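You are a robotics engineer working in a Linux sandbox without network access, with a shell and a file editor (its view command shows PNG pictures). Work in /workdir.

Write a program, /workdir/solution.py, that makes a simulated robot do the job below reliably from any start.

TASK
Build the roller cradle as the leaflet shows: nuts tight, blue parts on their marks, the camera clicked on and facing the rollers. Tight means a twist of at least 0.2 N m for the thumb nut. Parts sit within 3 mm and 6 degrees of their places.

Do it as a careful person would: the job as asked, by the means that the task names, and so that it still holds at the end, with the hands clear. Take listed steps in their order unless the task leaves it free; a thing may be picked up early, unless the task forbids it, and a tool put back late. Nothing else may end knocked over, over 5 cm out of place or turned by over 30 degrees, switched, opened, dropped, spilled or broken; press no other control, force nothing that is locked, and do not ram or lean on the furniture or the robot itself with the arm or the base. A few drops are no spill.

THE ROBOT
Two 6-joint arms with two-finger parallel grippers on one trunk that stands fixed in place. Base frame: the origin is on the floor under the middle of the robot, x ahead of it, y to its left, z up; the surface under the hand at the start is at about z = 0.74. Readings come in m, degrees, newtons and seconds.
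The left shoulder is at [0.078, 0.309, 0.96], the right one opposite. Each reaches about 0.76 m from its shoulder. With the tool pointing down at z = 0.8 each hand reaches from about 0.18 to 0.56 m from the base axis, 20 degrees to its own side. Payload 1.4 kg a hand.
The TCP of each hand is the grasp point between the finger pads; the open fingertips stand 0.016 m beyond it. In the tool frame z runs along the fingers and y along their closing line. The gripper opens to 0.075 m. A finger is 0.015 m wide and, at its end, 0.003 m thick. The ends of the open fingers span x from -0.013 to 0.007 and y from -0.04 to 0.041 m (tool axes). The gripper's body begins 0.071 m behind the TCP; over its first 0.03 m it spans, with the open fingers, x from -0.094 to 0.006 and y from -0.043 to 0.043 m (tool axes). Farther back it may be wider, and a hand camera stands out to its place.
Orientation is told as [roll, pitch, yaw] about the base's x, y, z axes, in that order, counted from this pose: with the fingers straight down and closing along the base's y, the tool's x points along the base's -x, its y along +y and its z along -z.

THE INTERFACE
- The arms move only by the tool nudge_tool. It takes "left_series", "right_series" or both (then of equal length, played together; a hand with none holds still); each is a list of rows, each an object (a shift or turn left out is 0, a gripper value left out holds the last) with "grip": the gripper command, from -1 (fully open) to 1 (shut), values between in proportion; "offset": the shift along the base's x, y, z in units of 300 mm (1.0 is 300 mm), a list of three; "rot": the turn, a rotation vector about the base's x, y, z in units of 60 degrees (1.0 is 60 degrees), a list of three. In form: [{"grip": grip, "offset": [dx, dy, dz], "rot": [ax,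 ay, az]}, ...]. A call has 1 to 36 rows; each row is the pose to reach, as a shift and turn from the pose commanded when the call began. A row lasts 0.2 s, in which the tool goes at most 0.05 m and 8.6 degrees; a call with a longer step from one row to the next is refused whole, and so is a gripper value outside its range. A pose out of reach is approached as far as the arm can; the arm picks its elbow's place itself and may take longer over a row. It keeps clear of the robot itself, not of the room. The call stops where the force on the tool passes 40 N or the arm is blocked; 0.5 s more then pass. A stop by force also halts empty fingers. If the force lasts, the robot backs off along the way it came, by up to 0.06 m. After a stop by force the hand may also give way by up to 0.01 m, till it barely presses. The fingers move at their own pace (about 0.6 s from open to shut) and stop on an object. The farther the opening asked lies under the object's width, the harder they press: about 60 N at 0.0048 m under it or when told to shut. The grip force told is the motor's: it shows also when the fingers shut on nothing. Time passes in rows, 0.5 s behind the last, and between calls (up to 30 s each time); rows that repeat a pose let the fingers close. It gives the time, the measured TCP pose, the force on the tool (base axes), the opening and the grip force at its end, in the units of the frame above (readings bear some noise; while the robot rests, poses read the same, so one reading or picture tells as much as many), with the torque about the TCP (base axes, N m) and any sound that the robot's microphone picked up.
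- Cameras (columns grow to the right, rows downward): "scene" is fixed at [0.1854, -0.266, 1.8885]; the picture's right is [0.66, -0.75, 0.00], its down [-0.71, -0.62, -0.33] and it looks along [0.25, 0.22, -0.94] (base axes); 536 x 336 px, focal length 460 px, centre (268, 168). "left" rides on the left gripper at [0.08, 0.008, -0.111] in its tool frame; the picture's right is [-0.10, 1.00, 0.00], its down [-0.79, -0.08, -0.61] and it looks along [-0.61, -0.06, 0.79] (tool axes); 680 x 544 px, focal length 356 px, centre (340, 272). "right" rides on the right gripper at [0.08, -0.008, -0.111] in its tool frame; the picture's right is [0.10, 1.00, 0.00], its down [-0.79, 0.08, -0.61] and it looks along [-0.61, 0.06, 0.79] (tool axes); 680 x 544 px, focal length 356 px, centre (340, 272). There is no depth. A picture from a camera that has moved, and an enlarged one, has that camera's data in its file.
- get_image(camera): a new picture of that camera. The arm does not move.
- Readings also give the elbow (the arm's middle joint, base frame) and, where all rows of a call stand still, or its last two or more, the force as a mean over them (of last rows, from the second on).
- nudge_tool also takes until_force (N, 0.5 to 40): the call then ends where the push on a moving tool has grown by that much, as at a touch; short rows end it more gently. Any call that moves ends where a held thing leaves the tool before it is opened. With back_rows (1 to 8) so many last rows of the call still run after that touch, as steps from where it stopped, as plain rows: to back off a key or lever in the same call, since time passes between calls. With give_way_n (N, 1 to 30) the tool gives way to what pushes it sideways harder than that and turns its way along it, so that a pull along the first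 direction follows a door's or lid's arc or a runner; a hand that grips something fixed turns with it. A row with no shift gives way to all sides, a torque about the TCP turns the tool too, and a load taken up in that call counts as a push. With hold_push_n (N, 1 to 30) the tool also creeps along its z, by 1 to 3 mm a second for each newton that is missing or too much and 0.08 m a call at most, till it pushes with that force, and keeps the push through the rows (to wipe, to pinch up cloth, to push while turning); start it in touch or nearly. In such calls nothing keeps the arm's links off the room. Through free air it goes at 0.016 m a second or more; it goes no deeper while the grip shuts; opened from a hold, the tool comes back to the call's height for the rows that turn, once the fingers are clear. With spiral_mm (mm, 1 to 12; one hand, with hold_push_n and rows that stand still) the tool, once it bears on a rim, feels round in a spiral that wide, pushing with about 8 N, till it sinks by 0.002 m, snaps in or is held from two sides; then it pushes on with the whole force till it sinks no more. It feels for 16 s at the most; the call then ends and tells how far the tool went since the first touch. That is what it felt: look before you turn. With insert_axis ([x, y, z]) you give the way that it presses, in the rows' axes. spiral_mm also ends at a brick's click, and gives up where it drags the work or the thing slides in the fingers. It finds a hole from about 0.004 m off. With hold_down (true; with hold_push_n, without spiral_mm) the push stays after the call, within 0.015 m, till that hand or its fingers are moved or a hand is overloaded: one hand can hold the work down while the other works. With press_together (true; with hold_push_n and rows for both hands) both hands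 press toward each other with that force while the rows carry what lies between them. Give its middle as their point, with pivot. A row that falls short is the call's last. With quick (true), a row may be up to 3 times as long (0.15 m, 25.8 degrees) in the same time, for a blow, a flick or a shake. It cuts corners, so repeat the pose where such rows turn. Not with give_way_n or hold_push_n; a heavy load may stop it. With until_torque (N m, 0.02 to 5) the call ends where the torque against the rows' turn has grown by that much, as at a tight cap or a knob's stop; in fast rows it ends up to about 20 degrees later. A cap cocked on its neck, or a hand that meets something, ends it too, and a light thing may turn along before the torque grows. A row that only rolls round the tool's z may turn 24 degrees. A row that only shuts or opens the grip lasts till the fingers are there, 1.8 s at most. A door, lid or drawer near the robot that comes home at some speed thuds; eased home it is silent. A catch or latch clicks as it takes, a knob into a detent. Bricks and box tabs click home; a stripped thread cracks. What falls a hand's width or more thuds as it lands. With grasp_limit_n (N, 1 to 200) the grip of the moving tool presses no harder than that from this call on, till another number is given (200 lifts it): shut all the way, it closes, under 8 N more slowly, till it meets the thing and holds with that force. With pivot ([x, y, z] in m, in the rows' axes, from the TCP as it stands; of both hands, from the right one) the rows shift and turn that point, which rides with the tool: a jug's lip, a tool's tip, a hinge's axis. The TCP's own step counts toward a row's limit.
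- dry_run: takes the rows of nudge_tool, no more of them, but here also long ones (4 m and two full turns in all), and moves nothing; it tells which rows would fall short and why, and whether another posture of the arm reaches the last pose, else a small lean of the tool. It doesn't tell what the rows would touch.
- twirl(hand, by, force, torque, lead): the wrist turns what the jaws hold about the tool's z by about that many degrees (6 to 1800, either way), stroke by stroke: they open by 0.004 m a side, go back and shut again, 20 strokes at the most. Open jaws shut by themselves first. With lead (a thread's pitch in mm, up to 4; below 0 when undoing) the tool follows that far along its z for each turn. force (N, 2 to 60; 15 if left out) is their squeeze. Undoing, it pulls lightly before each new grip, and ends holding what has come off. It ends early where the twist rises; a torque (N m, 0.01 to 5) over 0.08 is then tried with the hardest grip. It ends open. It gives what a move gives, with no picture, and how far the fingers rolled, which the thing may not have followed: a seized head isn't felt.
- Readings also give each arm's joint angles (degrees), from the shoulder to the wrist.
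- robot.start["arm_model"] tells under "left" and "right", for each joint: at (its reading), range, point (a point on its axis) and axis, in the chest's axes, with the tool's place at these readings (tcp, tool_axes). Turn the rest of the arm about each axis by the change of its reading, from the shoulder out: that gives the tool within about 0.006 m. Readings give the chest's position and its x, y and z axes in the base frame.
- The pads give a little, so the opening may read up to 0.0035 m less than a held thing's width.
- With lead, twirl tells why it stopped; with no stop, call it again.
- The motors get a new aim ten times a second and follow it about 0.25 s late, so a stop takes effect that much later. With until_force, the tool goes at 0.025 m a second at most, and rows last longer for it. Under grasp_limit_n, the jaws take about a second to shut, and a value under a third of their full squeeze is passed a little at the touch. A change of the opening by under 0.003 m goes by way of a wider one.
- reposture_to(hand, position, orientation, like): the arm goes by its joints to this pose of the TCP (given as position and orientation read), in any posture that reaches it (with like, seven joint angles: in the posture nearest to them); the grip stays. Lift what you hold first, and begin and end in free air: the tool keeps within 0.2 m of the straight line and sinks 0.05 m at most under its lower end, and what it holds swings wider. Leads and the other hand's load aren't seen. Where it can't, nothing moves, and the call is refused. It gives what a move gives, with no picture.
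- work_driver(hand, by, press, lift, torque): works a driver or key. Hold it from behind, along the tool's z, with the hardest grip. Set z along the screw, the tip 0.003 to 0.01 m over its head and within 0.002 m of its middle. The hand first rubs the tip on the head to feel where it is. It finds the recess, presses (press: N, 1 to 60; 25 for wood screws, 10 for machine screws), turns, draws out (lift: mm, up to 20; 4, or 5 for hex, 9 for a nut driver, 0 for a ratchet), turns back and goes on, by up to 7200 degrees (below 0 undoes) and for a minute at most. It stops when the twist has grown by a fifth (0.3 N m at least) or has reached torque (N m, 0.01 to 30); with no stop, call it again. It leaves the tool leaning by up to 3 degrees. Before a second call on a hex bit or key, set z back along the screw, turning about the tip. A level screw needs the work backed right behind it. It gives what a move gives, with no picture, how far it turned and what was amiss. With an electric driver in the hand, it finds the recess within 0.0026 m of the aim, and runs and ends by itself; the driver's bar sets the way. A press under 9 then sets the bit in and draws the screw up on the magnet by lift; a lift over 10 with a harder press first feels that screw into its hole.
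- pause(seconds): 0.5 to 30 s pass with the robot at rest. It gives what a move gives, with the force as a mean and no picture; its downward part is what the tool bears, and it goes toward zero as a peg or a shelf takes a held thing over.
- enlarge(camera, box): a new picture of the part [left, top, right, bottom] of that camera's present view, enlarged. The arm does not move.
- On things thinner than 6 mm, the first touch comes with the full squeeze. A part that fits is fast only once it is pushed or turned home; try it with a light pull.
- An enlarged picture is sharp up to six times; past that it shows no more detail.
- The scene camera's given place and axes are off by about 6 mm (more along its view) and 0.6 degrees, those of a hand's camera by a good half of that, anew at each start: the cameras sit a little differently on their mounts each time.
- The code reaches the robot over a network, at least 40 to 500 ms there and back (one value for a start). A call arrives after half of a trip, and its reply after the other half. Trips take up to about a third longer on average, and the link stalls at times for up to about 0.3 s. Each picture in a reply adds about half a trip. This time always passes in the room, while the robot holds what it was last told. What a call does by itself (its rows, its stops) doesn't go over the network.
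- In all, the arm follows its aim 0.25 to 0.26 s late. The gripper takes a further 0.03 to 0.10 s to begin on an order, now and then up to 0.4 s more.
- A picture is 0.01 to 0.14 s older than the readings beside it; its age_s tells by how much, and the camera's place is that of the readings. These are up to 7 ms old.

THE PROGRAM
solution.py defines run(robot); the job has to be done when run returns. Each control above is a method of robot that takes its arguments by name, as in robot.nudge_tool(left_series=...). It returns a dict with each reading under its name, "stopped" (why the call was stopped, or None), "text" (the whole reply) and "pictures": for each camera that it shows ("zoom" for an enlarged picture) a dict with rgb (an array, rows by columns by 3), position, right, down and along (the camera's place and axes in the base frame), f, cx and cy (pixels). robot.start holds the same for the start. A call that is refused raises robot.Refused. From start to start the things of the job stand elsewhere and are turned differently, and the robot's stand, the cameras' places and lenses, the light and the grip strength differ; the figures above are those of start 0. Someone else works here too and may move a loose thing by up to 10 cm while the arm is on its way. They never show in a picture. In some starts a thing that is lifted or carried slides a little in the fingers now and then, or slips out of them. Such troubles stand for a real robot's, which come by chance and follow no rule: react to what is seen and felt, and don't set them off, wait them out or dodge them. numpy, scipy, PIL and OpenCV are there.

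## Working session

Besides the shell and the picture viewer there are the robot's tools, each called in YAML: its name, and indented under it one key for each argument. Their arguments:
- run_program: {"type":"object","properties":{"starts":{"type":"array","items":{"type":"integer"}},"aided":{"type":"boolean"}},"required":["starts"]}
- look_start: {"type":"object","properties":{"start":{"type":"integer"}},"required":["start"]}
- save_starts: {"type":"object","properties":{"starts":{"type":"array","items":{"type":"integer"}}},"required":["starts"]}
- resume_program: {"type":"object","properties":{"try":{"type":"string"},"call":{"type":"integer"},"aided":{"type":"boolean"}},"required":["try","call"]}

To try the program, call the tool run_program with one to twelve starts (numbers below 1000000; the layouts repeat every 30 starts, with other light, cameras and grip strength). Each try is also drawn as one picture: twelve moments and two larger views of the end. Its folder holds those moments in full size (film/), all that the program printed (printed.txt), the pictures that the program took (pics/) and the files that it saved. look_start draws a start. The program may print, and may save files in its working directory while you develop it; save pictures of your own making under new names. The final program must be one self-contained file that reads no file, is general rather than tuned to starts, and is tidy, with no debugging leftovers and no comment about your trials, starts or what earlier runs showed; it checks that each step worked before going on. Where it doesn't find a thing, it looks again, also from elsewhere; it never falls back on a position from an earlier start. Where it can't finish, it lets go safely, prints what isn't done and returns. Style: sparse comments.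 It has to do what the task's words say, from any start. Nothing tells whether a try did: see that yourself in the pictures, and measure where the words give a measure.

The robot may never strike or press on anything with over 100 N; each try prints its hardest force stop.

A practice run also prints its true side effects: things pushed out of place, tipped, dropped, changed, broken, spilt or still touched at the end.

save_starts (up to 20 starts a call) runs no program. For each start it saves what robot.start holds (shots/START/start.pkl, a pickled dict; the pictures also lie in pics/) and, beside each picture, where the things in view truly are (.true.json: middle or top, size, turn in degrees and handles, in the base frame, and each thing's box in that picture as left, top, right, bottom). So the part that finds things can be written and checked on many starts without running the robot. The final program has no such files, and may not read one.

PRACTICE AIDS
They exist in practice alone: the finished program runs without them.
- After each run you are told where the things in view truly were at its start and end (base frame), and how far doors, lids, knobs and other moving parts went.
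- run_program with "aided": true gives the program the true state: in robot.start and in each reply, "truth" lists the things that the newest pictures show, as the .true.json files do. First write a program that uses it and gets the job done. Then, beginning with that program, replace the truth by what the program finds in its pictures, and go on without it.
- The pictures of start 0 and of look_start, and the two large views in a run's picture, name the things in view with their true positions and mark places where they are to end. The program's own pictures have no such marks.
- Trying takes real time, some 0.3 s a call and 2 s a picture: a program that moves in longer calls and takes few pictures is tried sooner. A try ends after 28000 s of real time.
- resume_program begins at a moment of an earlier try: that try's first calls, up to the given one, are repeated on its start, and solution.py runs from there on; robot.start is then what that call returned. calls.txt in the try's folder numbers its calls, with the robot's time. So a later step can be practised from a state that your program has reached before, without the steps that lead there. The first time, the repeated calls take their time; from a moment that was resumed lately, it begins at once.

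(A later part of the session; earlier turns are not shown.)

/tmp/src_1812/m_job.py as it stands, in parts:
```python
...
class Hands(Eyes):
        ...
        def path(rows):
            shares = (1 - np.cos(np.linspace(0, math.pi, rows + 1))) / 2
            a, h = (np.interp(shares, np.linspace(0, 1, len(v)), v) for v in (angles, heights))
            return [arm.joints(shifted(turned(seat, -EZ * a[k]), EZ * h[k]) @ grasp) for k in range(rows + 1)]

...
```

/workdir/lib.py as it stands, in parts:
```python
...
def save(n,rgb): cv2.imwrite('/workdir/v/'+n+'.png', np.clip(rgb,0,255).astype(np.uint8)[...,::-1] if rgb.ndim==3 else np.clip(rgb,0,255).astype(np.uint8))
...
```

```bash
cd /workdir; wc -l src/*.py; cat src/m_job.py | sed -n 1,420p
```

```text
   142 src/a_geo.py
    61 src/b_kin.py
   155 src/c_shape.py
    99 src/d_parts.py
   181 src/e_fit.py
    93 src/f_cal.py
   201 src/g_things.py
   344 src/h_find.py
    77 src/i_body.py
   214 src/j_arm.py
   268 src/k_plan.py
   241 src/l_eyes.py
   516 src/m_job.py
  2592 total


# ---------------------------------------------------------------- handling parts

def clearance(thing, tool):
    """How far the tool must rise for its fingertips to be level with the thing's top."""
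    return max(apply(thing.T, thing.shape.corners)[:, 2].max() - apply(tool, finger_points(0))[:, 2].min(), 0)


class Hands(Eyes):
    def find_again(self, arm, view, thing, least):
        score = self.see(arm, view, [thing], least)
        if score is not None and score < least:
            self.world.refute(thing)
            self.lost, self.recent = thing.centre, [(view, self.robot_bodies(arm))]
            raise Trouble(f'the {thing.kind.name} is not where it was')

    def tell_legs(self, arm, view, bracket):
        """A bracket's legs differ only in where their holes are."""
        shape, blockers = bracket.shape, self.blockers(arm, bracket)
        this, other = (best_fit(view, [(shape, T)], [(loose_freedom(shape, T, 2, False), [0])], blockers)
                       for T in (bracket.T, bracket.T @ OTHER_LEG))
        if other.support[0] > this.support[0] + 0.05:
            bracket.T = other.poses()[0]
            raise Trouble('the bracket lies the other way round')

    def take_hold(self, thing, carry):
        arm, kind, world = carry.arm, thing.kind, self.world

        def grasp():
            return kind.nearest_twin(thing.T, carry.start) @ carry.approach

        height, planned, self.recent = clearance(thing, grasp()), strain(arm, grasp()[None]), []
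        arm.tries.append(grasp())
        self.travel(arm, arm.above(grasp(), height + 0.025), carry.opening)
        view = self.look(arm)
        self.find_again(arm, view, thing, 0.5)
        self.review(arm, view, [t for t in world.loose if 0 < norm(t.centre - thing.centre) < 0.15])
        if not Relief(world.bodies(thing)).admits(shifted(grasp(), EZ * 0.003)[None], carry.opening - MM)[0]:
            raise Trouble(f'something stands too near the {kind.name}')
        if strain(arm, grasp()[None]) > planned + 2.5:
            raise Trouble(f'the {kind.name} needs another grasp')
        arm.glide([arm.above(grasp(), height + 0.005)])
        slack = np.clip((carry.opening - carry.width) / MM / 8, 0.6, 2)
        arm.settle(arm.cal.tool(arm.above(grasp(), height + 0.003)), (slack, slack, 2.5, 1.5, 1.5, 1.5))
        arm.glide([arm.above(grasp(), h) for h in np.linspace(height, 0.002, int(height / 0.008) + 2)[1:]])
        view = self.look(arm, thing.centre, 1.5)
        self.find_again(arm, view, thing, 0.4)
        if kind is BRACKET:
            self.tell_legs(arm, view, thing)
        arm.settle(grasp())
        before = inv(arm.tool) @ kind.nearest_twin(thing.T, carry.start)
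        arm.grip(0)
        if not -4.5 * MM < arm.gap - carry.width < 2 * MM or arm.gap < 2 * MM:
            arm.grip(carry.opening)
            raise Trouble(f'the {kind.name} is not gripped')
        offset = difference(before @ carry.approach, np.eye(4)) * (1, 0, 1, 0, 1, 0)
        arm.held, arm.hold, arm.width = thing, moved(np.eye(4), offset) @ inv(carry.grasp), carry.width

    def pick(self, thing, carry):
        self.take_hold(thing, carry)
        arm, kind = carry.arm, thing.kind
        low = arm.tool[2, 3]
        arm.rise(0.032 if kind is RAIL else 0.04)
        if arm.tool[2, 3] < low + 0.018:
            self.let_go(arm, carry.opening)
            raise Trouble(f'the {kind.name} is stuck')
        self.look(arm, apply(arm.carried, thing.shape.centre), 1 if kind is RAIL else 1.8)

    def press(self, arm, T, force):
        """Lowers the held thing toward T and gives how far it stays above that."""
        path = arm.line(T @ inv(arm.hold), 3)
        arm.move(arm.led(path) + [arm.pushing(path[-1], force, arm.hold[:3, 3])] * 2)
        return (arm.carried - T)[2, 3]

    def let_go(self, arm, opening):
        thing = arm.held
        thing.T, arm.held = arm.carried, None
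        arm.move([arm.q])
        arm.grip(opening)
        arm.rise(clearance(thing, arm.tool) + 0.02, step=8)

    def bring(self, arm, stance, height):
        """Carries the held thing over a stance, which is planned anew if the thing has slid in the fingers."""
        for k in range(3):
            hold, (T, tool, opening) = arm.hold, stance().chosen(0, 0)
            arm.tries += [tool] * (k == 0)
            self.travel(arm, arm.above(tool, height + 0.025))
            self.look(arm)
            if (np.abs(difference(arm.hold, hold)) < 3.5 * UNITS).all():
                break
        arm.glide([arm.above(T @ inv(arm.hold), height + h * MM) for h in (20, 12, 5, 0)])
        return T, opening

    def set_down(self, arm, wish=None):
        """Puts the held thing on the table, in the pose wished for if the hold allows that."""
        thing, kind, relief = arm.held, arm.held.kind, Relief(self.world.bodies(arm.held))

        def stance():
            stances = [] if wish is None else [Stance([arm], kind, wish, relief, grasps=arm.grasps)]
            for rests in (kind.rests, [shifted(kind.lying(-arm.carried[2, :3]), EZ * 0.006)]):
                if all(np.isinf(s.costs.min()) for s in stances):
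                    stances = stopovers(self.world, [arm], kind, relief, rests, arm.grasps)
            best = min(stances, key=lambda s: s.costs.min() + 9 * (s.T[2, 2] < 0.9), default=None)
            if best is None or np.isinf(best.costs.min()):
                raise Trouble(f'there is no free place for the {kind.name}')
            return best

        T, opening = self.bring(arm, stance, 0.015)
        arm.glide(arm.line(shifted(T, EZ * 0.007) @ inv(arm.hold), 6))
        self.press(arm, shifted(T, -EZ * MM), -EZ * 2)
        self.let_go(arm, opening)
        thing.T, thing.level, thing.doubt = T, True, 3.0
        self.find_again(arm, self.look(arm), thing, 0.5)

    def align(self, arm, goal, height, zoom=1.8, limits=(0.5, 0.5, 1.3, 1, 1, 0.7)):
        """Holds the thing so far above its goal, by sight."""
        for k in range(5):
            self.look(arm, apply(goal(), EZ * (height + 0.01)), zoom)
            T, point = shifted(goal(), EZ * height) @ inv(arm.hold), arm.hold[:3, 3]
            miss = np.abs(arm.miss(T, point, limits)[0])
            if miss.max() < 1.4:
                return
            if k and (miss * limits)[:3].max() > 9:
                self.lost = goal()[:3, 3]
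                raise Trouble(f'something is in the way of the {arm.held.kind.name}')
            arm.settle(T, limits, point)
            limits = np.multiply(limits, (1.05, 1.05, 1.1, 1.3, 1.3, 1.15))

    def insert(self, arm, place, seen_goal, rest):
        """Brings the held thing down, past each rim in turn, till it is `rest` above its goal.

        The last tries aim nearer and farther, as a picture tells depth worst.
        """
        def goal():
            return shifted(seen_goal(), unit(-arm.tool[:3, 0] * FLAT) * aside * MM)

        def height():
            return (arm.carried - goal())[2, 3]

        def lower(level):
            if height() > level + 0.008:
                arm.glide(arm.line(shifted(goal(), EZ * (level + 0.005)) @ inv(arm.hold), 3))
            T = shifted(goal(), EZ * level)
            arm.settle(T @ inv(arm.hold), (0.6, 0.6, 1.2, 2, 2, 1.3), arm.hold[:3, 3], 4)
            if height() > level + 0.002:
                self.press(arm, T, -EZ * 1.5)
            return height() < max(level + 0.002, min(place.entries[-1] - 0.004, 0.005))

        for aside in (0, 0, 0, 0, -2, 2):
            self.align(arm, goal, place.entries[0] + 0.003)
            down = all(lower(level) for level in [*(place.entries - 0.004), rest])
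            if arm.clicked or down and norm((arm.carried - goal())[:2, 3]) < 0.004:
                return
            arm.rise(max(place.entries[0] + 0.004 - height(), 0.003))
        raise Trouble(f'the {place.kind.name} does not go in')

    def insert_rail(self, arm, place, goal):
        """The rail is tipped so that one edge dips between the brackets, laid against them and righted."""
        def tipped(angle, way):
            return turned(goal(), goal()[:3, 0] * -way * angle * DEG, apply(goal(), EY * way * 10 * MM))

        top = place.entries[0]
        strains = {way: strain(arm, (shifted(tipped(14, way), EZ * top) @ inv(arm.hold))[None])[0] for way in (1, -1)}
        ways = [way for way in sorted(strains, key=strains.get) if strains[way] <= min(strains.values()) + 1]
        for way in (ways * 5)[:5]:
            side = goal()[:3, 1] * way
            self.align(arm, lambda: shifted(tipped(14, way), -side * 0.003), top + 0.004,
                       zoom=1, limits=(0.8, 0.8, 1.5, 0.4, 1, 0.4))
            for angle, depth, back, push in ((14, 5, 3, 0), (14, 8, 0, 3), (7, 14, 0, 2), (0, 20, 0, 0)):
                T = shifted(tipped(angle, way), EZ * (top - depth * MM) - side * back * MM)
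                self.press(arm, T, side * push - EZ * angle / 5)
            self.look(arm)
            if (arm.carried - goal())[2, 3] < top - 0.012 and self.lay_rail(arm, place, goal):
                return
            arm.rise(top + 0.012 - (arm.carried - goal())[2, 3])
        raise Trouble('the rail does not go in')

    def lay_rail(self, arm, place, goal):
        """Its ends are out of sight; one that comes down on its pin shows in the rail's slope."""
        for _ in range(8):
            self.align(arm, goal, place.entries[1] + 0.004, 1, (2, 0.6, 2, 0.8, 4, 2))
            if self.press(arm, goal(), -EZ * 5) < 0.002:
                return True
            self.look(arm)
            arm.hold = arm.hold @ pose(EX * np.sign(arm.carried[2, 0]) * 0.002)

    def click(self, arm, goal):
        for force in (1, 2, 3, 4.5, 6, 9, 13, 18):
            if not arm.clicked:
                arm.move([arm.pushing(arm.joints(goal() @ inv(arm.hold)), -EZ * force, arm.hold[:3, 3])] * 2)
        arm.move([arm.q])
        if not arm.clicked:
            raise Trouble('the camera does not click')

    def slide_to(self, arm, mark):
        self.align(arm, lambda: arm.held.kind.nearest_twin(mark, arm.carried), 0.5 * MM, 1.5, (0.8, 0.5, 1, 1, 1, 1.5))

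    def stroke(self, arm, seat, grasp, angles, heights, force=0, **options):
        """Turns the hand about the stud, easing in and out, from the first angle and height to the last."""
        def path(rows):
            shares = (1 - np.cos(np.linspace(0, math.pi, rows + 1))) / 2
            a, h = (np.interp(shares, np.linspace(0, 1, len(v)), v) for v in (angles, heights))
            return [arm.joints(shifted(turned(seat, -EZ * a[k]), EZ * h[k]) @ grasp) for k in range(rows + 1)]

        way = path(int(12 * np.abs(np.diff(path(12), axis=0) / PACE).max()) + 2)[1:]
        return arm.send([arm.pushing(q, EZ * force) for q in arm.led(way)] + [way[-1]], **options)

    def start_nut(self, arm, seat):
        arm.grip(LIGHT_GRIP)
        self.stroke(arm, seat, inv(arm.hold), (0, 70 * DEG), (THREAD, THREAD - 70 * DEG * LEAD), -3)
        self.let_go(arm, WIDE_GRIP)

    def screw(self, nut, seat):
        arm, grasp, seat, span = plan_strokes(self.arms, Relief(self.world.bodies(nut)), seat)
        nut.T, nut.level, nut.doubt = shifted(seat, EZ * (nut.T - seat)[2, 3]), False, 1.5
        self.travel(arm, arm.above(nut.T @ grasp, 0.02), WIDE_GRIP)
        self.run_down(arm, nut, seat, grasp, span)
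        begin, span = easiest_stretch(arm, seat, grasp, span)
        self.turn_open(arm, seat, grasp, (0, begin))
        self.tighten(arm, nut, turned(seat, -EZ * begin), grasp, span)
        arm.held, arm.hold = nut, inv(arm.tool) @ seat
        self.let_go(arm, WIDE_GRIP)
        return arm

    def straddle(self, arm, tool):
        if not arm.settle(tool, (2, 2, 1.6, 2, 2, 5)):
            raise Trouble('the fingers do not get to the thumb nut')

    def turn_open(self, arm, seat, grasp, angles, height=0):
        arm.grip(WIDE_GRIP)
        self.stroke(arm, seat, grasp, angles, height + np.array([2, 5, 5, 4, 0.5]) * MM, quick=True)

    def run_down(self, arm, nut, seat, grasp, span):
        """Stroke by stroke, with a grip that slips before the thread suffers."""
        seated = False
        for k in range(int(1.5 * THREAD / LEAD / span) + 4):
            if k % 3 == 0 or seated:
                self.find_again(arm, self.look(arm, nut.centre, 1.8), nut, 0.45)
            height = max((nut.T - seat)[2, 3], 0)
            self.straddle(arm, shifted(seat, EZ * height) @ grasp)
            if seated and height < 0.8 * MM:
                return
            arm.grip(LIGHT_GRIP)
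            pace = {'quick': True} if height > span * LEAD + 0.5 * MM else {'until_torque': 0.1}
            stopped = self.stroke(arm, seat, grasp, (0, span), (height, max(height - span * LEAD, 0)), **pace)
            seated = stopped or height < span * LEAD
            angle = (heading(seat[:, 0]) - heading((arm.tool @ inv(grasp))[:, 0]) + 1) % math.tau - 1
            height = max(height - angle * LEAD, 0)
            nut.T = shifted(seat, EZ * height)
            self.turn_open(arm, seat, grasp, (min(angle, span), 0), height)
        raise Trouble('the thumb nut does not run down')

    def tighten(self, arm, nut, seat, grasp, span):
        """Step by step with the hardest grip, till the joints' lag and the torque reading both show the twist."""
        for _ in range(int(450 * DEG / span) + 1):
            self.find_again(arm, self.look(arm, nut.centre, 1.8), nut, 0.45)
            self.straddle(arm, seat @ grasp)
            arm.grip(0)
            angle = twist = 0
            while angle < span:
                angle = min(angle + (10 if twist < TIGHT / 2 else 4) * DEG, span)
                arm.move([arm.joints(turned(seat, -EZ * angle) @ grasp)] * 2)
                twist = arm.twist(apply(seat @ grasp, TIP))
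                if twist > TIGHT and arm.torque[2] > 0.6 * TIGHT:
                    return
            arm.move([arm.q])
            self.turn_open(arm, seat, grasp, (span, 0))
        raise Trouble('the thumb nut does not get tight')


# ---------------------------------------------------------------- the job

PATIENCE = 12


class Job(Hands):
    def __init__(self, robot):
        super().__init__(robot)
        self.steps = leaflet_steps()

    @property
    def places(self):
        return [place for step in self.steps for place in step]

    def loose_at(self, place):
        goal = place.goal(self.plate)
        near = [t for t in self.world.loose if t.kind is place.kind and norm((t.T - goal)[:3, 3]) < 0.011]
        return next((t for t in near if t.kind.angle(t.T, goal) < 15 * DEG), None)

    def choose(self, places):
        """The loose thing that suits the first of these places best, with the others in mind."""
        world, kind = self.world, places[0].kind
        things = [t for t in world.loose if t.kind is kind]
        if not things:
            raise Trouble(f'no loose {kind.name} is found')
        sources = [Stance(self.arms, kind, t.T, Relief(world.bodies(t))).costs for t in things]
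        relief = Relief(world.bodies(*things))
        goals = [p.goal(self.plate) for p in places if p.kind is kind][:len(things)]
        targets = [Stance(self.arms, kind, goal, relief).costs for goal in goals]
        costs = np.array([[min((s + t).min(), min(s.min(), 20) + min(t.min(), 20) + 2 * REGRASP) for s in sources]
                          for t in targets])
        costs[0] *= 1.1
        order = min(itertools.permutations(range(len(things))), key=lambda p: sum(c[i] for c, i in zip(costs, p)))
        return things[order[0]]

    def obstacle(self, thing, place):
        """A loose part that is in the way of taking the thing to its place."""
        world, goal = self.world, place.goal(self.plate)
        loose = [t for t in world.loose if t is not thing and t.kind is not ROLLER]
        for other in loose:
            if not Relief([other.body]).spares(goal[None], thing.shape.skin[0], 8, -2)[0]:
                return other

        def cost(*gone):
            relief = Relief(world.bodies(thing, *gone))
            return (min(source_stance(self.arms, thing, relief).costs.min(), LAST_RESORT)
                    + min(target_stance(self.arms, place, goal, relief).costs.min(), LAST_RESORT))

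        near = [t for t in loose if min(norm(t.centre - p) for p in (thing.centre, goal[:3, 3])) < 0.2 + t.shape.radius]
        if near and cost() > cost(*near) + 6:
            return min(near, key=lambda t: cost(t) - cost(*[o for o in near if o is not t]))

    def seat(self, arm, place):
        thing, kind, relief = arm.held, place.kind, Relief(self.world.bodies(arm.held))

        def stance():
            for slack in (0, 1.5 * MM, 3 * MM):
                found = target_stance([arm], place, shifted(place.goal(self.plate), EZ * slack), relief, arm.grasps)
                if np.isfinite(found.costs.min()):
                    return found
            raise Trouble(f'the {kind.name} sits badly in the fingers')

        def goal():
            return kind.nearest_twin(place.goal(self.plate), end)

        end, opening = self.bring(arm, stance, place.entries[0] + 0.012)
        arm.clicked = False
        if kind is RAIL:
            self.insert_rail(arm, place, goal)
        else:
            self.insert(arm, place, goal, {NUT: THREAD, CAMERA: 0.002}.get(kind, 0))
        if kind is BRACKET:
            self.press(arm, goal(), goal()[:3, 1] * 2 - EZ * 1.5)
        if kind is CAMERA:
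            self.click(arm, goal)
            place.base.thing.doubt = 1.5
        place.tried = True
        if kind is NUT:
            return self.start_nut(arm, goal())
        self.leave(arm, place, opening)
        self.accept(arm, thing, place)

    def leave(self, arm, place, opening):
        """Lets go; what rides on the rail is first slid to its mark."""
        try:
            if place.kind in (SADDLE, STOP, POST, CAMERA):
                self.slide_to(arm, place.mark(self.plate))
        finally:
            self.let_go(arm, opening)

    def accept(self, arm, thing, place):
        thing.T, thing.level, thing.doubt = place.kind.nearest_twin(place.goal(self.plate), thing.T), False, 1.5
        self.find_again(arm, self.look(arm, thing.centre, 1 if place.kind is RAIL else 1.6), thing, 0.45)
        if not place.holds(thing, self.plate):
            raise Trouble(f'the {place.kind.name} is not in its place')
        place.fill(thing)

    def astray(self, place):
        offset = abs((inv(place.mark(self.plate)) @ place.thing.T)[0, 3])
        return place.kind.colour == BLUE and offset > min(1.3 + 0.2 * place.slides, 2.5) * MM

    def true_up(self, place):
        """Slides a blue part along the rail to its mark; the post goes by the camera once that is on."""
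        place.slides += 1
        handle = next((p for p in self.places if p.base is place and p.kind is CAMERA and p.thing), place)
        stance = Stance(self.arms, handle.kind, handle.thing.T, Relief(self.world.bodies(handle.thing)))
        carry = Carry(self.arms, stance, stance)
        if np.isinf(carry.cost):
            raise Trouble(f'no grasp reaches the {handle.kind.name}')
        self.take_hold(handle.thing, carry)
        self.leave(carry.arm, handle, carry.opening)
        self.accept(carry.arm, place.thing, place)

    def recover(self):
        """Frees the hands and looks for what was lost."""
        world = self.world
        for arm in self.arms:
            if arm.held and not arm.holding:
                self.lost = arm.carried[:3, 3] * FLAT + EZ * PLATE_TOP
                world.things.remove(arm.held)
                arm.held = None
            if arm.tool[2, 3] < TABLE_Z + 0.15:
                arm.rise(0.05)
            if arm.held:
                thing = arm.held
                self.set_down(arm)
                world.things.remove(thing)
                self.lost = thing.centre
        for place in self.places:
            if place.thing not in world.things:
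                place.thing = None
        self.inspect([p for p in self.places if p.tried and not p.thing])
        if self.lost is not None:
            lost, self.lost = self.lost, None
            self.hunt(lost)
        if world.lacking(PARTS):
            self.overview()
        self.search(PARTS)

    def inspect(self, places):
        """Looks from up to three sides whether these places have their parts, and how those stand."""
        world, seen, missed = self.world, set(), []
        for aside, roll, doubt in ((0, 0, 2), (-70, -50, 4), (70, 50, 4)):
            view = point = None
            for place in sorted(places, key=lambda p: (round(p.mark(self.plate)[1, 3], 2), -p.mark(self.plate)[2, 3])):
                goal = place.goal(self.plate)
                if not view or norm(goal[:2, 3] - point[:2]) > 0.07:
                    point = apply(goal, place.kind.shape.centre)
                    arm = self.look_at(point + self.plate.T[:3, 0] * aside * MM, 0.25, roll)
```

```bash
cd /workdir; sed -n 420,516p src/m_job.py; cat > t70.py <<'E'
import glob,json,os,numpy as np,cv2
from PIL import Image
post={254:(0.5,-0.239),255:(0.5,-0.189),256:(0.5,-0.237),257:(0.45,-0.189),258:(0.5,-0.289),259:(0.449,-0.138),260:(0.55,-0.138),261:(0.499,-0.089),262:(0.449,-0.139),263:(0.4,-0.239),273:(0.449,-0.238),305:(0.4,-0.138)}
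A=[];B=[]
for s,p in post.items():
    fs=sorted(glob.glob(f'/workdir/runs/046_start{s}/pics/*.png'),key=lambda f:int(os.path.basename(f).split('_')[0]))
    z=[f for f in fs if 'zoom' in f][-1]
    im=np.array(Image.open(z).convert('RGB')); im=cv2.resize(im,(425,340),interpolation=cv2.INTER_AREA)
    im=(255*(im/255.)**0.7).astype(np.uint8)
    cv2.putText(im,str(s),(5,22),0,0.8,(255,255,0),2);A.append(im)
    f=fs[fs.index(z)+1]
    im=np.array(Image.open(f).convert('RGB'))
    im=(255*(im/255.)**0.7).astype(np.uint8)
    im=cv2.resize(im[60:400,130:555],(425,340))
    cv2.putText(im,str(s),(5,22),0,0.8,(255,255,0),2);B.append(im)
for n,L in (('a',A),('b',B)):
    Image.fromarray(np.vstack([np.hstack(L[i:i+4]) for i in (0,4,8)])).save(f'/workdir/v/end_{n}.png')
E
cd /tmp/w; python3 /workdir/t70.py
```

```text
                    arm = self.look_at(point + self.plate.T[:3, 0] * aside * MM, 0.25, roll)
                    view = arm and self.look(arm)
                thing = place.thing or self.loose_at(place) or Thing(place.kind, goal)
                thing.level, thing.doubt = thing.built and thing not in [*seen, *missed], doubt
                score = view and self.see(arm, view, [thing])
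                if score is None:
                    continue
                (seen.add if score > 0.5 else missed.append)(thing)
                if score > 0.5 and place.holds(thing, self.plate):
                    world.things += [thing] * (thing not in world.things)
                    places.remove(place)
                    if place.kind is not NUT:
                        place.fill(thing)
        for place in places:
            if place.thing in seen:
                place.thing.built, place.thing = False, None
            elif missed.count(place.thing) > 1:
                world.things.remove(place.thing)
                place.thing = None
            elif place.thing:
                place.fill(place.thing)

    def advance(self, places):
        """Does one move toward filling the first of these places."""
        place, goal = places[0], places[0].goal(self.plate)
        nut = place.kind is NUT and self.loose_at(place)
        if nut:
            return self.accept(self.screw(nut, goal), nut, place)
        thing = self.choose(places)
        obstacle = self.obstacle(thing, place)
        carry = plan_carry(self.world, self.arms, *([obstacle] if obstacle else [thing, place, goal]))
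        if carry is None:
            self.world.refute(obstacle or thing)
            self.lost = (obstacle or thing).centre
            raise Trouble(f'no grasp reaches the {(obstacle or thing).kind.name}')
        self.pick(obstacle or thing, carry)
        if carry.end is goal:
            self.seat(carry.arm, place)
        else:
            self.set_down(carry.arm, carry.end)

    def next_move(self):
        """Gives True once there is nothing left to do."""
        for place in self.places:
            if place.thing and place.kind.colour != BLUE:
                place.thing.T = place.kind.nearest_twin(place.goal(self.plate), place.thing.T)
        astray = [p for p in self.places if p.thing and self.astray(p)]
        unfinished = next(filter(None, ([p for p in step if not p.thing] for step in self.steps)), [])
        if astray and not any(p.base is astray[0] for p in unfinished):
            self.true_up(astray[0])
        elif unfinished:
            self.advance(unfinished)
        else:
            self.inspect([p for p in self.places if p.kind in RIDERS])
            return all(p.thing and not self.astray(p) for p in self.places)

    def assemble(self):
        patience, most, troubled = PATIENCE, 0, False
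        while patience:
            try:
                if troubled or self.lost is not None and self.world.lacking(PARTS):
                    self.recover()
                troubled = False
                if not self.surveyed:
                    self.survey()
                if self.next_move():
                    return
            except (Trouble, self.robot.Refused, ValueError, cv2.error) as trouble:
                print(f'Trying again: {trouble}.')
                troubled = self.plate is not None
            patience, built = patience - 1, sum(bool(p.thing) for p in self.places)
            if built > most:
                patience, most = PATIENCE, built
                for arm in self.arms:
                    arm.tries.clear()

    def withdraw(self):
        """Empties the hands, takes them clear and tells what is not done."""
        for arm in self.arms * 3:
            try:
                if arm.held:
                    self.set_down(arm)
                if arm.tool[2, 3] < TABLE_Z + 0.15:
                    arm.rise(0.05)
                self.park(arm)
            except (Trouble, self.robot.Refused):
                arm.held = arm.held if arm.holding else None
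        undone = [p.kind.name for p in self.places if not p.thing or self.astray(p)]
        print('Not in place: ' + ', '.join(undone) + '.' if undone else 'The cradle is built.')


def run(robot):
    job = Job(robot)
    try:
        job.assemble()
    finally:
        job.withdraw()
```

View /workdir/v/end_a.png

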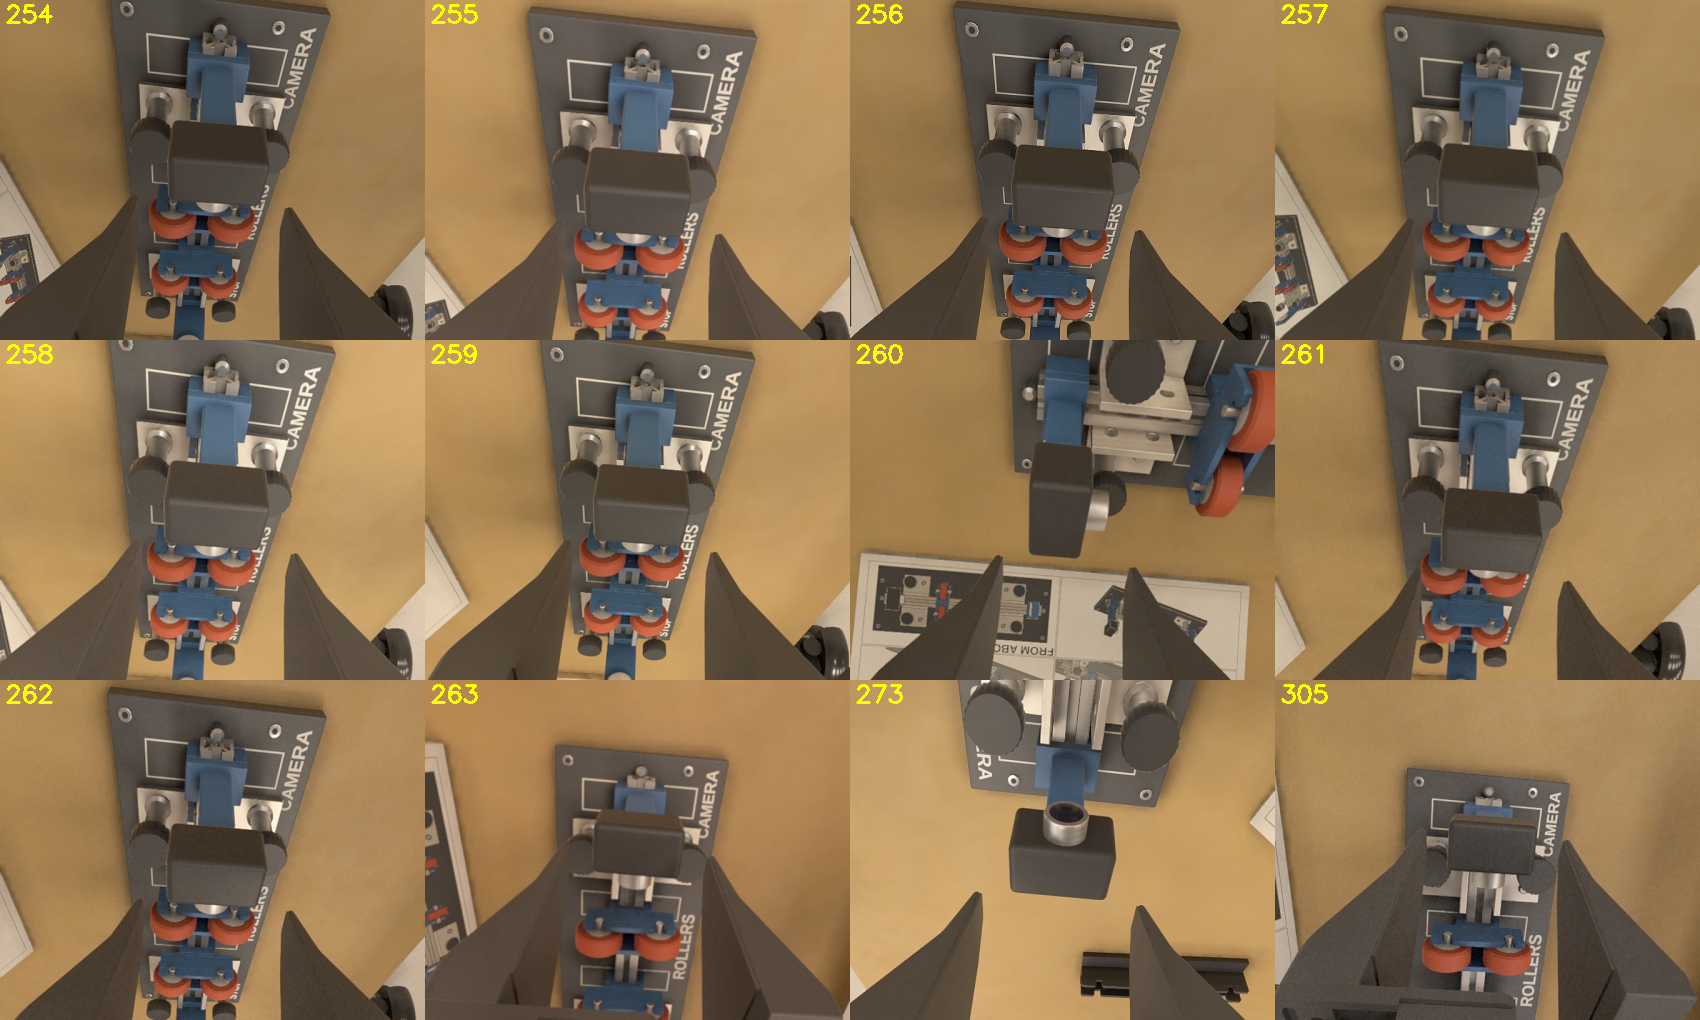

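View /workdir/v/end_b.png

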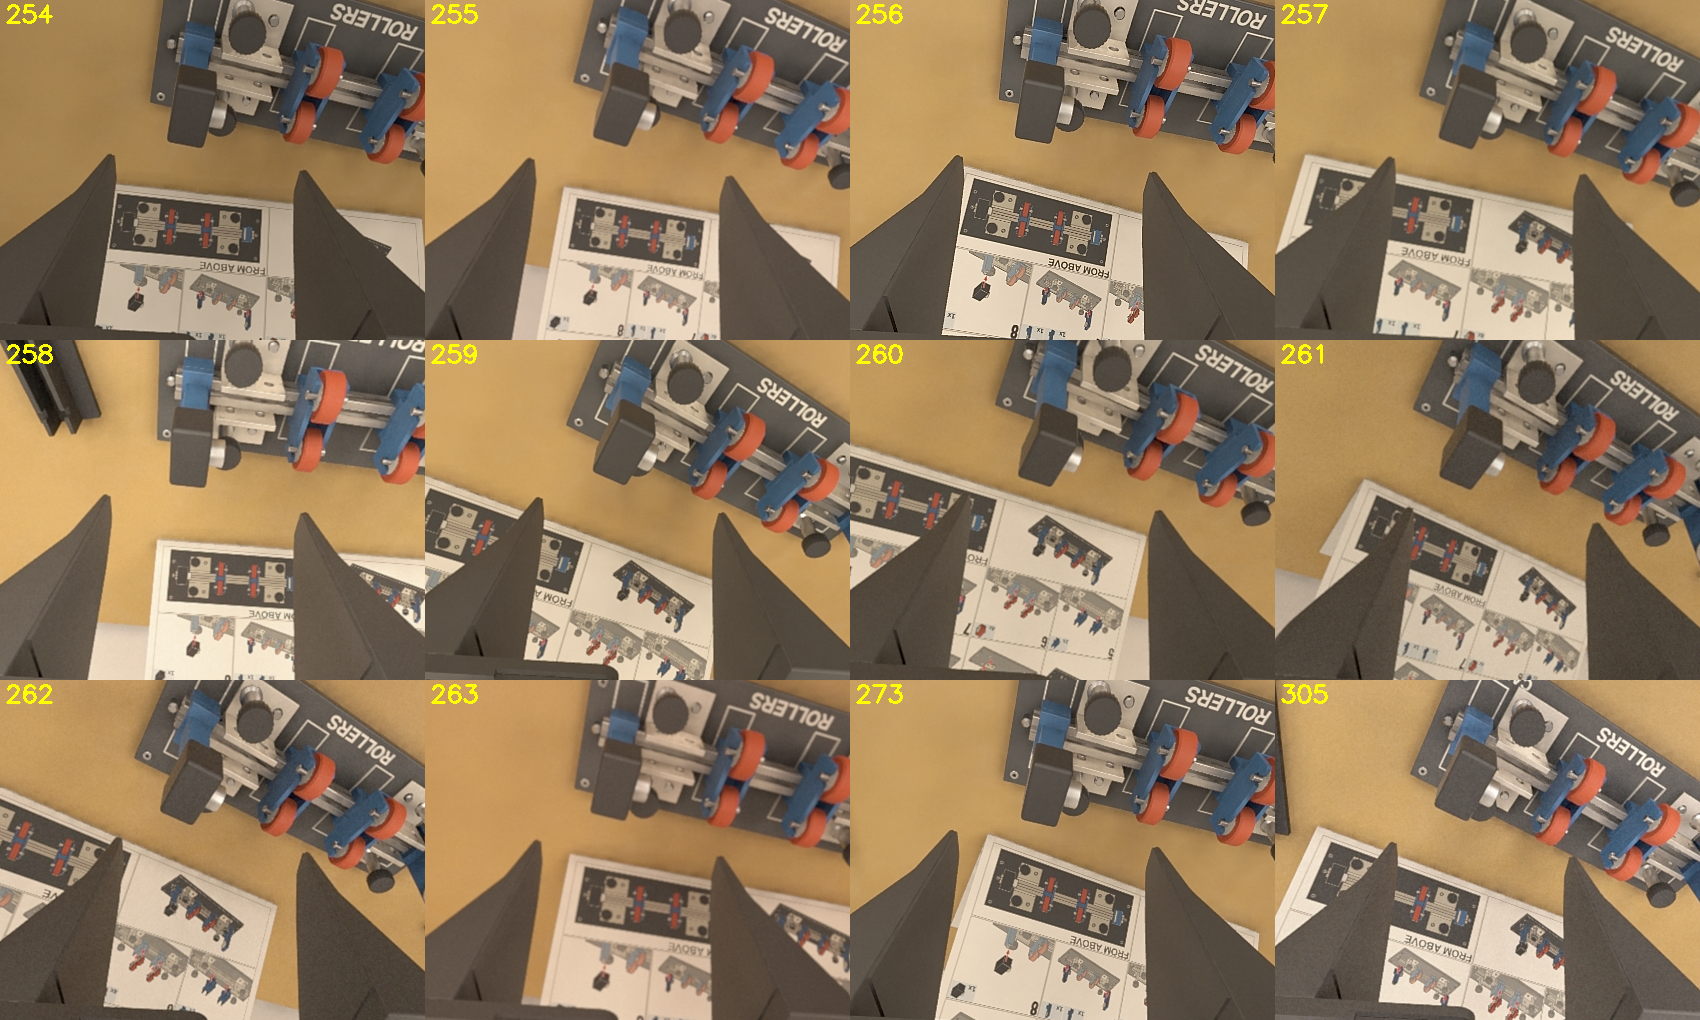

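```bash
cd /workdir; cat runs/046_start257/printed.txt | cut -c1-160; head -3 runs/046_start257/calls.txt; awk '$2>1780' runs/046_start257/calls.txt | head -2; ls runs/046_start257/pics | grep png | sort -n | awk -F_ '$1>990' | tr '\n' ' '; echo; cat runs/046_start257/pics/1258_right.json; echo; cat src/d_parts.py
```

```text
Trying again: no grasp reaches the camera.
Trying again: the camera is not gripped.
Trying again: the camera is not gripped.
Trying again: the camera is not gripped.
Trying again: something stands too near the camera.
Trying again: the camera is not where it was.
Trying again: no grasp reaches the camera.
Trying again: no grasp reaches the camera.
Trying again: the camera is not where it was.
Trying again: no grasp reaches the camera.
The cradle is built.
1 0.8 s reposture_to
2 1.6 s reposture_to
3 5.5 s nudge_tool
941 1783.2 s nudge_tool
942 1784.0 s reposture_to
991_zoom.png 995_left.png 999_zoom.png 1003_zoom.png 1005_left.png 1008_zoom.png 1011_zoom.png 1018_zoom.png 1022_zoom.png 1026_right.png 1030_zoom.png 1038_zoom.png 1040_right.png 1042_zoom.png 1045_zoom.png 1051_zoom.png 1055_zoom.png 1059_zoom.png 1062_right.png 1064_right.png 1067_right.png 1069_right.png 1071_right.png 1073_right.png 1079_zoom.png 1087_right.png 1090_zoom.png 1098_left.png 1103_zoom.png 1112_left.png 1116_left.png 1121_right.png 1123_right.png 1125_right.png 1127_right.png 1129_right.png 1131_right.png 1134_right.png 1136_right.png 1139_right.png 1143_left.png 1145_left.png 1147_left.png 1152_right.png 1154_right.png 1156_right.png 1158_right.png 1160_right.png 1162_right.png 1165_right.png 1167_scene.png 1168_zoom.png 1169_zoom.png 1170_zoom.png 1171_zoom.png 1172_zoom.png 1173_zoom.png 1174_zoom.png 1177_right.png 1179_right.png 1183_zoom.png 1188_zoom.png 1190_right.png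 1192_zoom.png 1197_zoom.png 1206_zoom.png 1213_zoom.png 1220_zoom.png 1227_zoom.png 1232_zoom.png 1244_zoom.png 1246_right.png 1249_zoom.png 1252_zoom.png 1256_zoom.png 1258_right.png 1262_zoom.png 1266_zoom.png 1270_zoom.png 1272_right.png 1274_right.png 1276_right.png 1280_left.png 
{"position": [0.4583, -0.302, 0.9947], "right": [-0.9969, -0.0783, 0.0037], "down": [-0.0436, 0.5918, 0.8049], "along": [-0.0652, 0.8022, -0.5935], "f": 355.6, "cx": 340.0, "cy": 272.0, "age_s": 0.027}


SIGNS = list(itertools.product((-1, 1), repeat=2))
PLATE_TOP = TABLE_Z + 12 * MM


def plate_shape():
    solids = [soft_box((-171.9, 171.9), (-64.87, 64.87), (-12, -0.1), 1.8, BLACK)]
    for a, b in SIGNS:
        solids.append(lathe((a * 108, b * 36.4, 0), 2, [(0, 3.95), (14.5, 3.95), (17.0, 3.05)], METAL))
        solids.append(lathe((a * 82, b * 36.4, 0), 2, [(0, 3.9), (7.2, 3.9), (9.0, 3.05)], METAL))
    solids += [lathe((a * 159.8, 0, 0), 2, [(0, 3.9), (11.0, 3.9), (13.0, 2.5)], METAL) for a in (-1, 1)]
    marks = [([(x + 11.83 * a, 43.81 * b, 0.28) for a, b in ((-1, -1), (1, -1), (1, 1), (-1, 1))], EZ)
             for x in (-138.12, -42.05, 42.05, 138.12)]
    return Shape(solids, lines=marks, step=4)


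def bracket_shape():
    holes = [(circle((x, 5.95, z), 2, 4.45), n) for x in (-13, 13) for z, n in ((0, -EZ), (4.1, EZ))]
    holes += [(circle((x, y, 23.7), 1, 4.45), n) for x in (-13, 13) for y, n in ((-20, -EY), (-15.9, EY))]
    return Shape([box((-25, 25), (-20, 20), (0, 4.1), METAL), box((-25, 25), (-20, -15.9), (4.1, 40), METAL)], holes)


def nut_shape():
    return Shape([lathe((0, 0, 0), 2, [(39.0, 13.1), (52, 13.1)], BLACK, 28),
                  lathe((0, 0, 0), 2, [(5.4, 6.95), (39.0, 6.95)], METAL),
                  lathe((0, 0, 0), 2, [(0, 9.4), (3.25, 9.4), (5.4, 6.95)], METAL)], [(circle((0, 0, 0), 2, 3.7), -EZ)])


def rail_shape():
    solids = [box((-155, 155), (a * 3.1, a * 10), (10 + b * 3.1, 10 + b * 10), METAL) for a, b in SIGNS]
    return Shape(solids + [box((-155, 155), (-5, 5), (5, 15), METAL, False)], step=4)


def foot(half, top):
    leg = np.array([(18, 0), (11.7, 0), (10.45, 1.3), (10.45, 19.5), (18, 19.5)])
    legs = [prism((-half, half), leg * (s, 1), BLUE) for s in (-1, 1)]
    return legs + [box((-half, half), (-18, 18), (19.5, top), BLUE)]


def saddle_shape():
    solids = foot(12.5, 27.0) + [box((-12.5, 12.5), (-35, 35), (27.0, 29.4), BLUE)]
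    for a in (-1, 1):
        xs = a * 8.5, a * 12.5
        solids.append(box(xs, (-35, 35), (29.4, 45.7), BLUE))
        for lo, hi in ((-35, -26.6), (-19.6, 19.6), (26.6, 35)):
            outline = [(lo, 45.7), (hi, 45.7), (lo, 51.8), (hi, 51.8), (lo + 1.3, 53.8), (hi - 1.3, 53.8)]
            solids.append(prism(xs, outline, BLUE))
    return Shape(solids)


def stop_shape():
    return Shape(foot(11.9, 26.3) + [soft_box((-11.85, 1.8), (-17.85, 17.85), (24, 100), 1.75, BLUE),
                                     lathe((0, 0, 82.1), 0, [(1.8, 15.0), (6.4, 15.0)], METAL, 28)])


def post_shape():
    tenon = [(a * x, b * y, z) for a, b in SIGNS for x, y, z in ((4.05, 6.05, 88), (4.05, 6.05, 94.4), (2.6, 4.6, 96))]
    return Shape(foot(11.9, 26.3) + [soft_box((-8.9, 8.9), (-8.9, 8.9), (24, 88), 1.35, BLUE), Solid(tenon, METAL)])


def camera_shape():
    return Shape([soft_box((-12.8, 12.8), (-21.75, 21.75), (0, 29.7), 2.9, BLACK),
                  lathe((0, 0, 16.9), 0, [(12.8, 9), (21.9, 9)], METAL)], [(circle((21.9, 0, 16.9), 0, 6.7), EX)])


def roller_shape():
    return Shape([lathe((0, 0, 0), 0, [(-7.5, 16.4), (-6.2, 18), (6.2, 18), (7.5, 16.4)], RED, 32),
                  lathe((0, 0, 0), 0, [(-15.4, 2.7), (15.4, 2.7)], METAL, 12)],
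                 [(circle((s * 7.5, 0, 0), 0, 10.7), s * EX) for s in (-1, 1)], step=2)


def rack_shape():
    return Shape([box((-30, 30), (-95.5, 95.5), (0, 7.5), BLACK)]
                 + [box((s * 8.5, s * 12.5), (-94, 94), (7.5, 35.3), BLACK) for s in (-1, 1)], step=4)


def board_shape():
    pegs = [lathe((a * 30, b * 30, 0), 2, [(12, 3.4), (23, 3.4)], PALE, 12) for a, b in SIGNS]
    return Shape([box((-52, 52), (-52, 52), (0, 12), PALE)] + pegs, step=4)


def leaflet_shape():
    section = (0, 0), (4, 0), (149, 258), (152, 256)
    return Shape([Solid([(x, y, z) for y in (-212, 212) for x, z in section], METAL)], step=10)


def finger_shape(s):
    def section(z, back, front, inner, outer):
        return [(x, s * y, z) for x in (back, front) for y in (inner, outer)]

    tip, knee = section(15.2, -6, 6.8, -0.1, 2.3), section(-10.7, -25.5, 7.7, -0.1, 5.8)
    shin, root = section(-35.7, -54, 7.8, 2.8, 15.6), section(-53, -95, 7, 3, 25) + section(-70, -95, 7, 3, 25)
    return Shape([Solid(tip + knee, BLACK, soft=True), Solid(knee + shin, BLACK, soft=True),
                  Solid(shin + root, BLACK, drawn=False)], step=1.5)


FINGERS = {s: finger_shape(s) for s in (-1, 1)}
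PALM = Shape([box((-96, 7), (-43, 43), (-110, -62), BLACK)])
```

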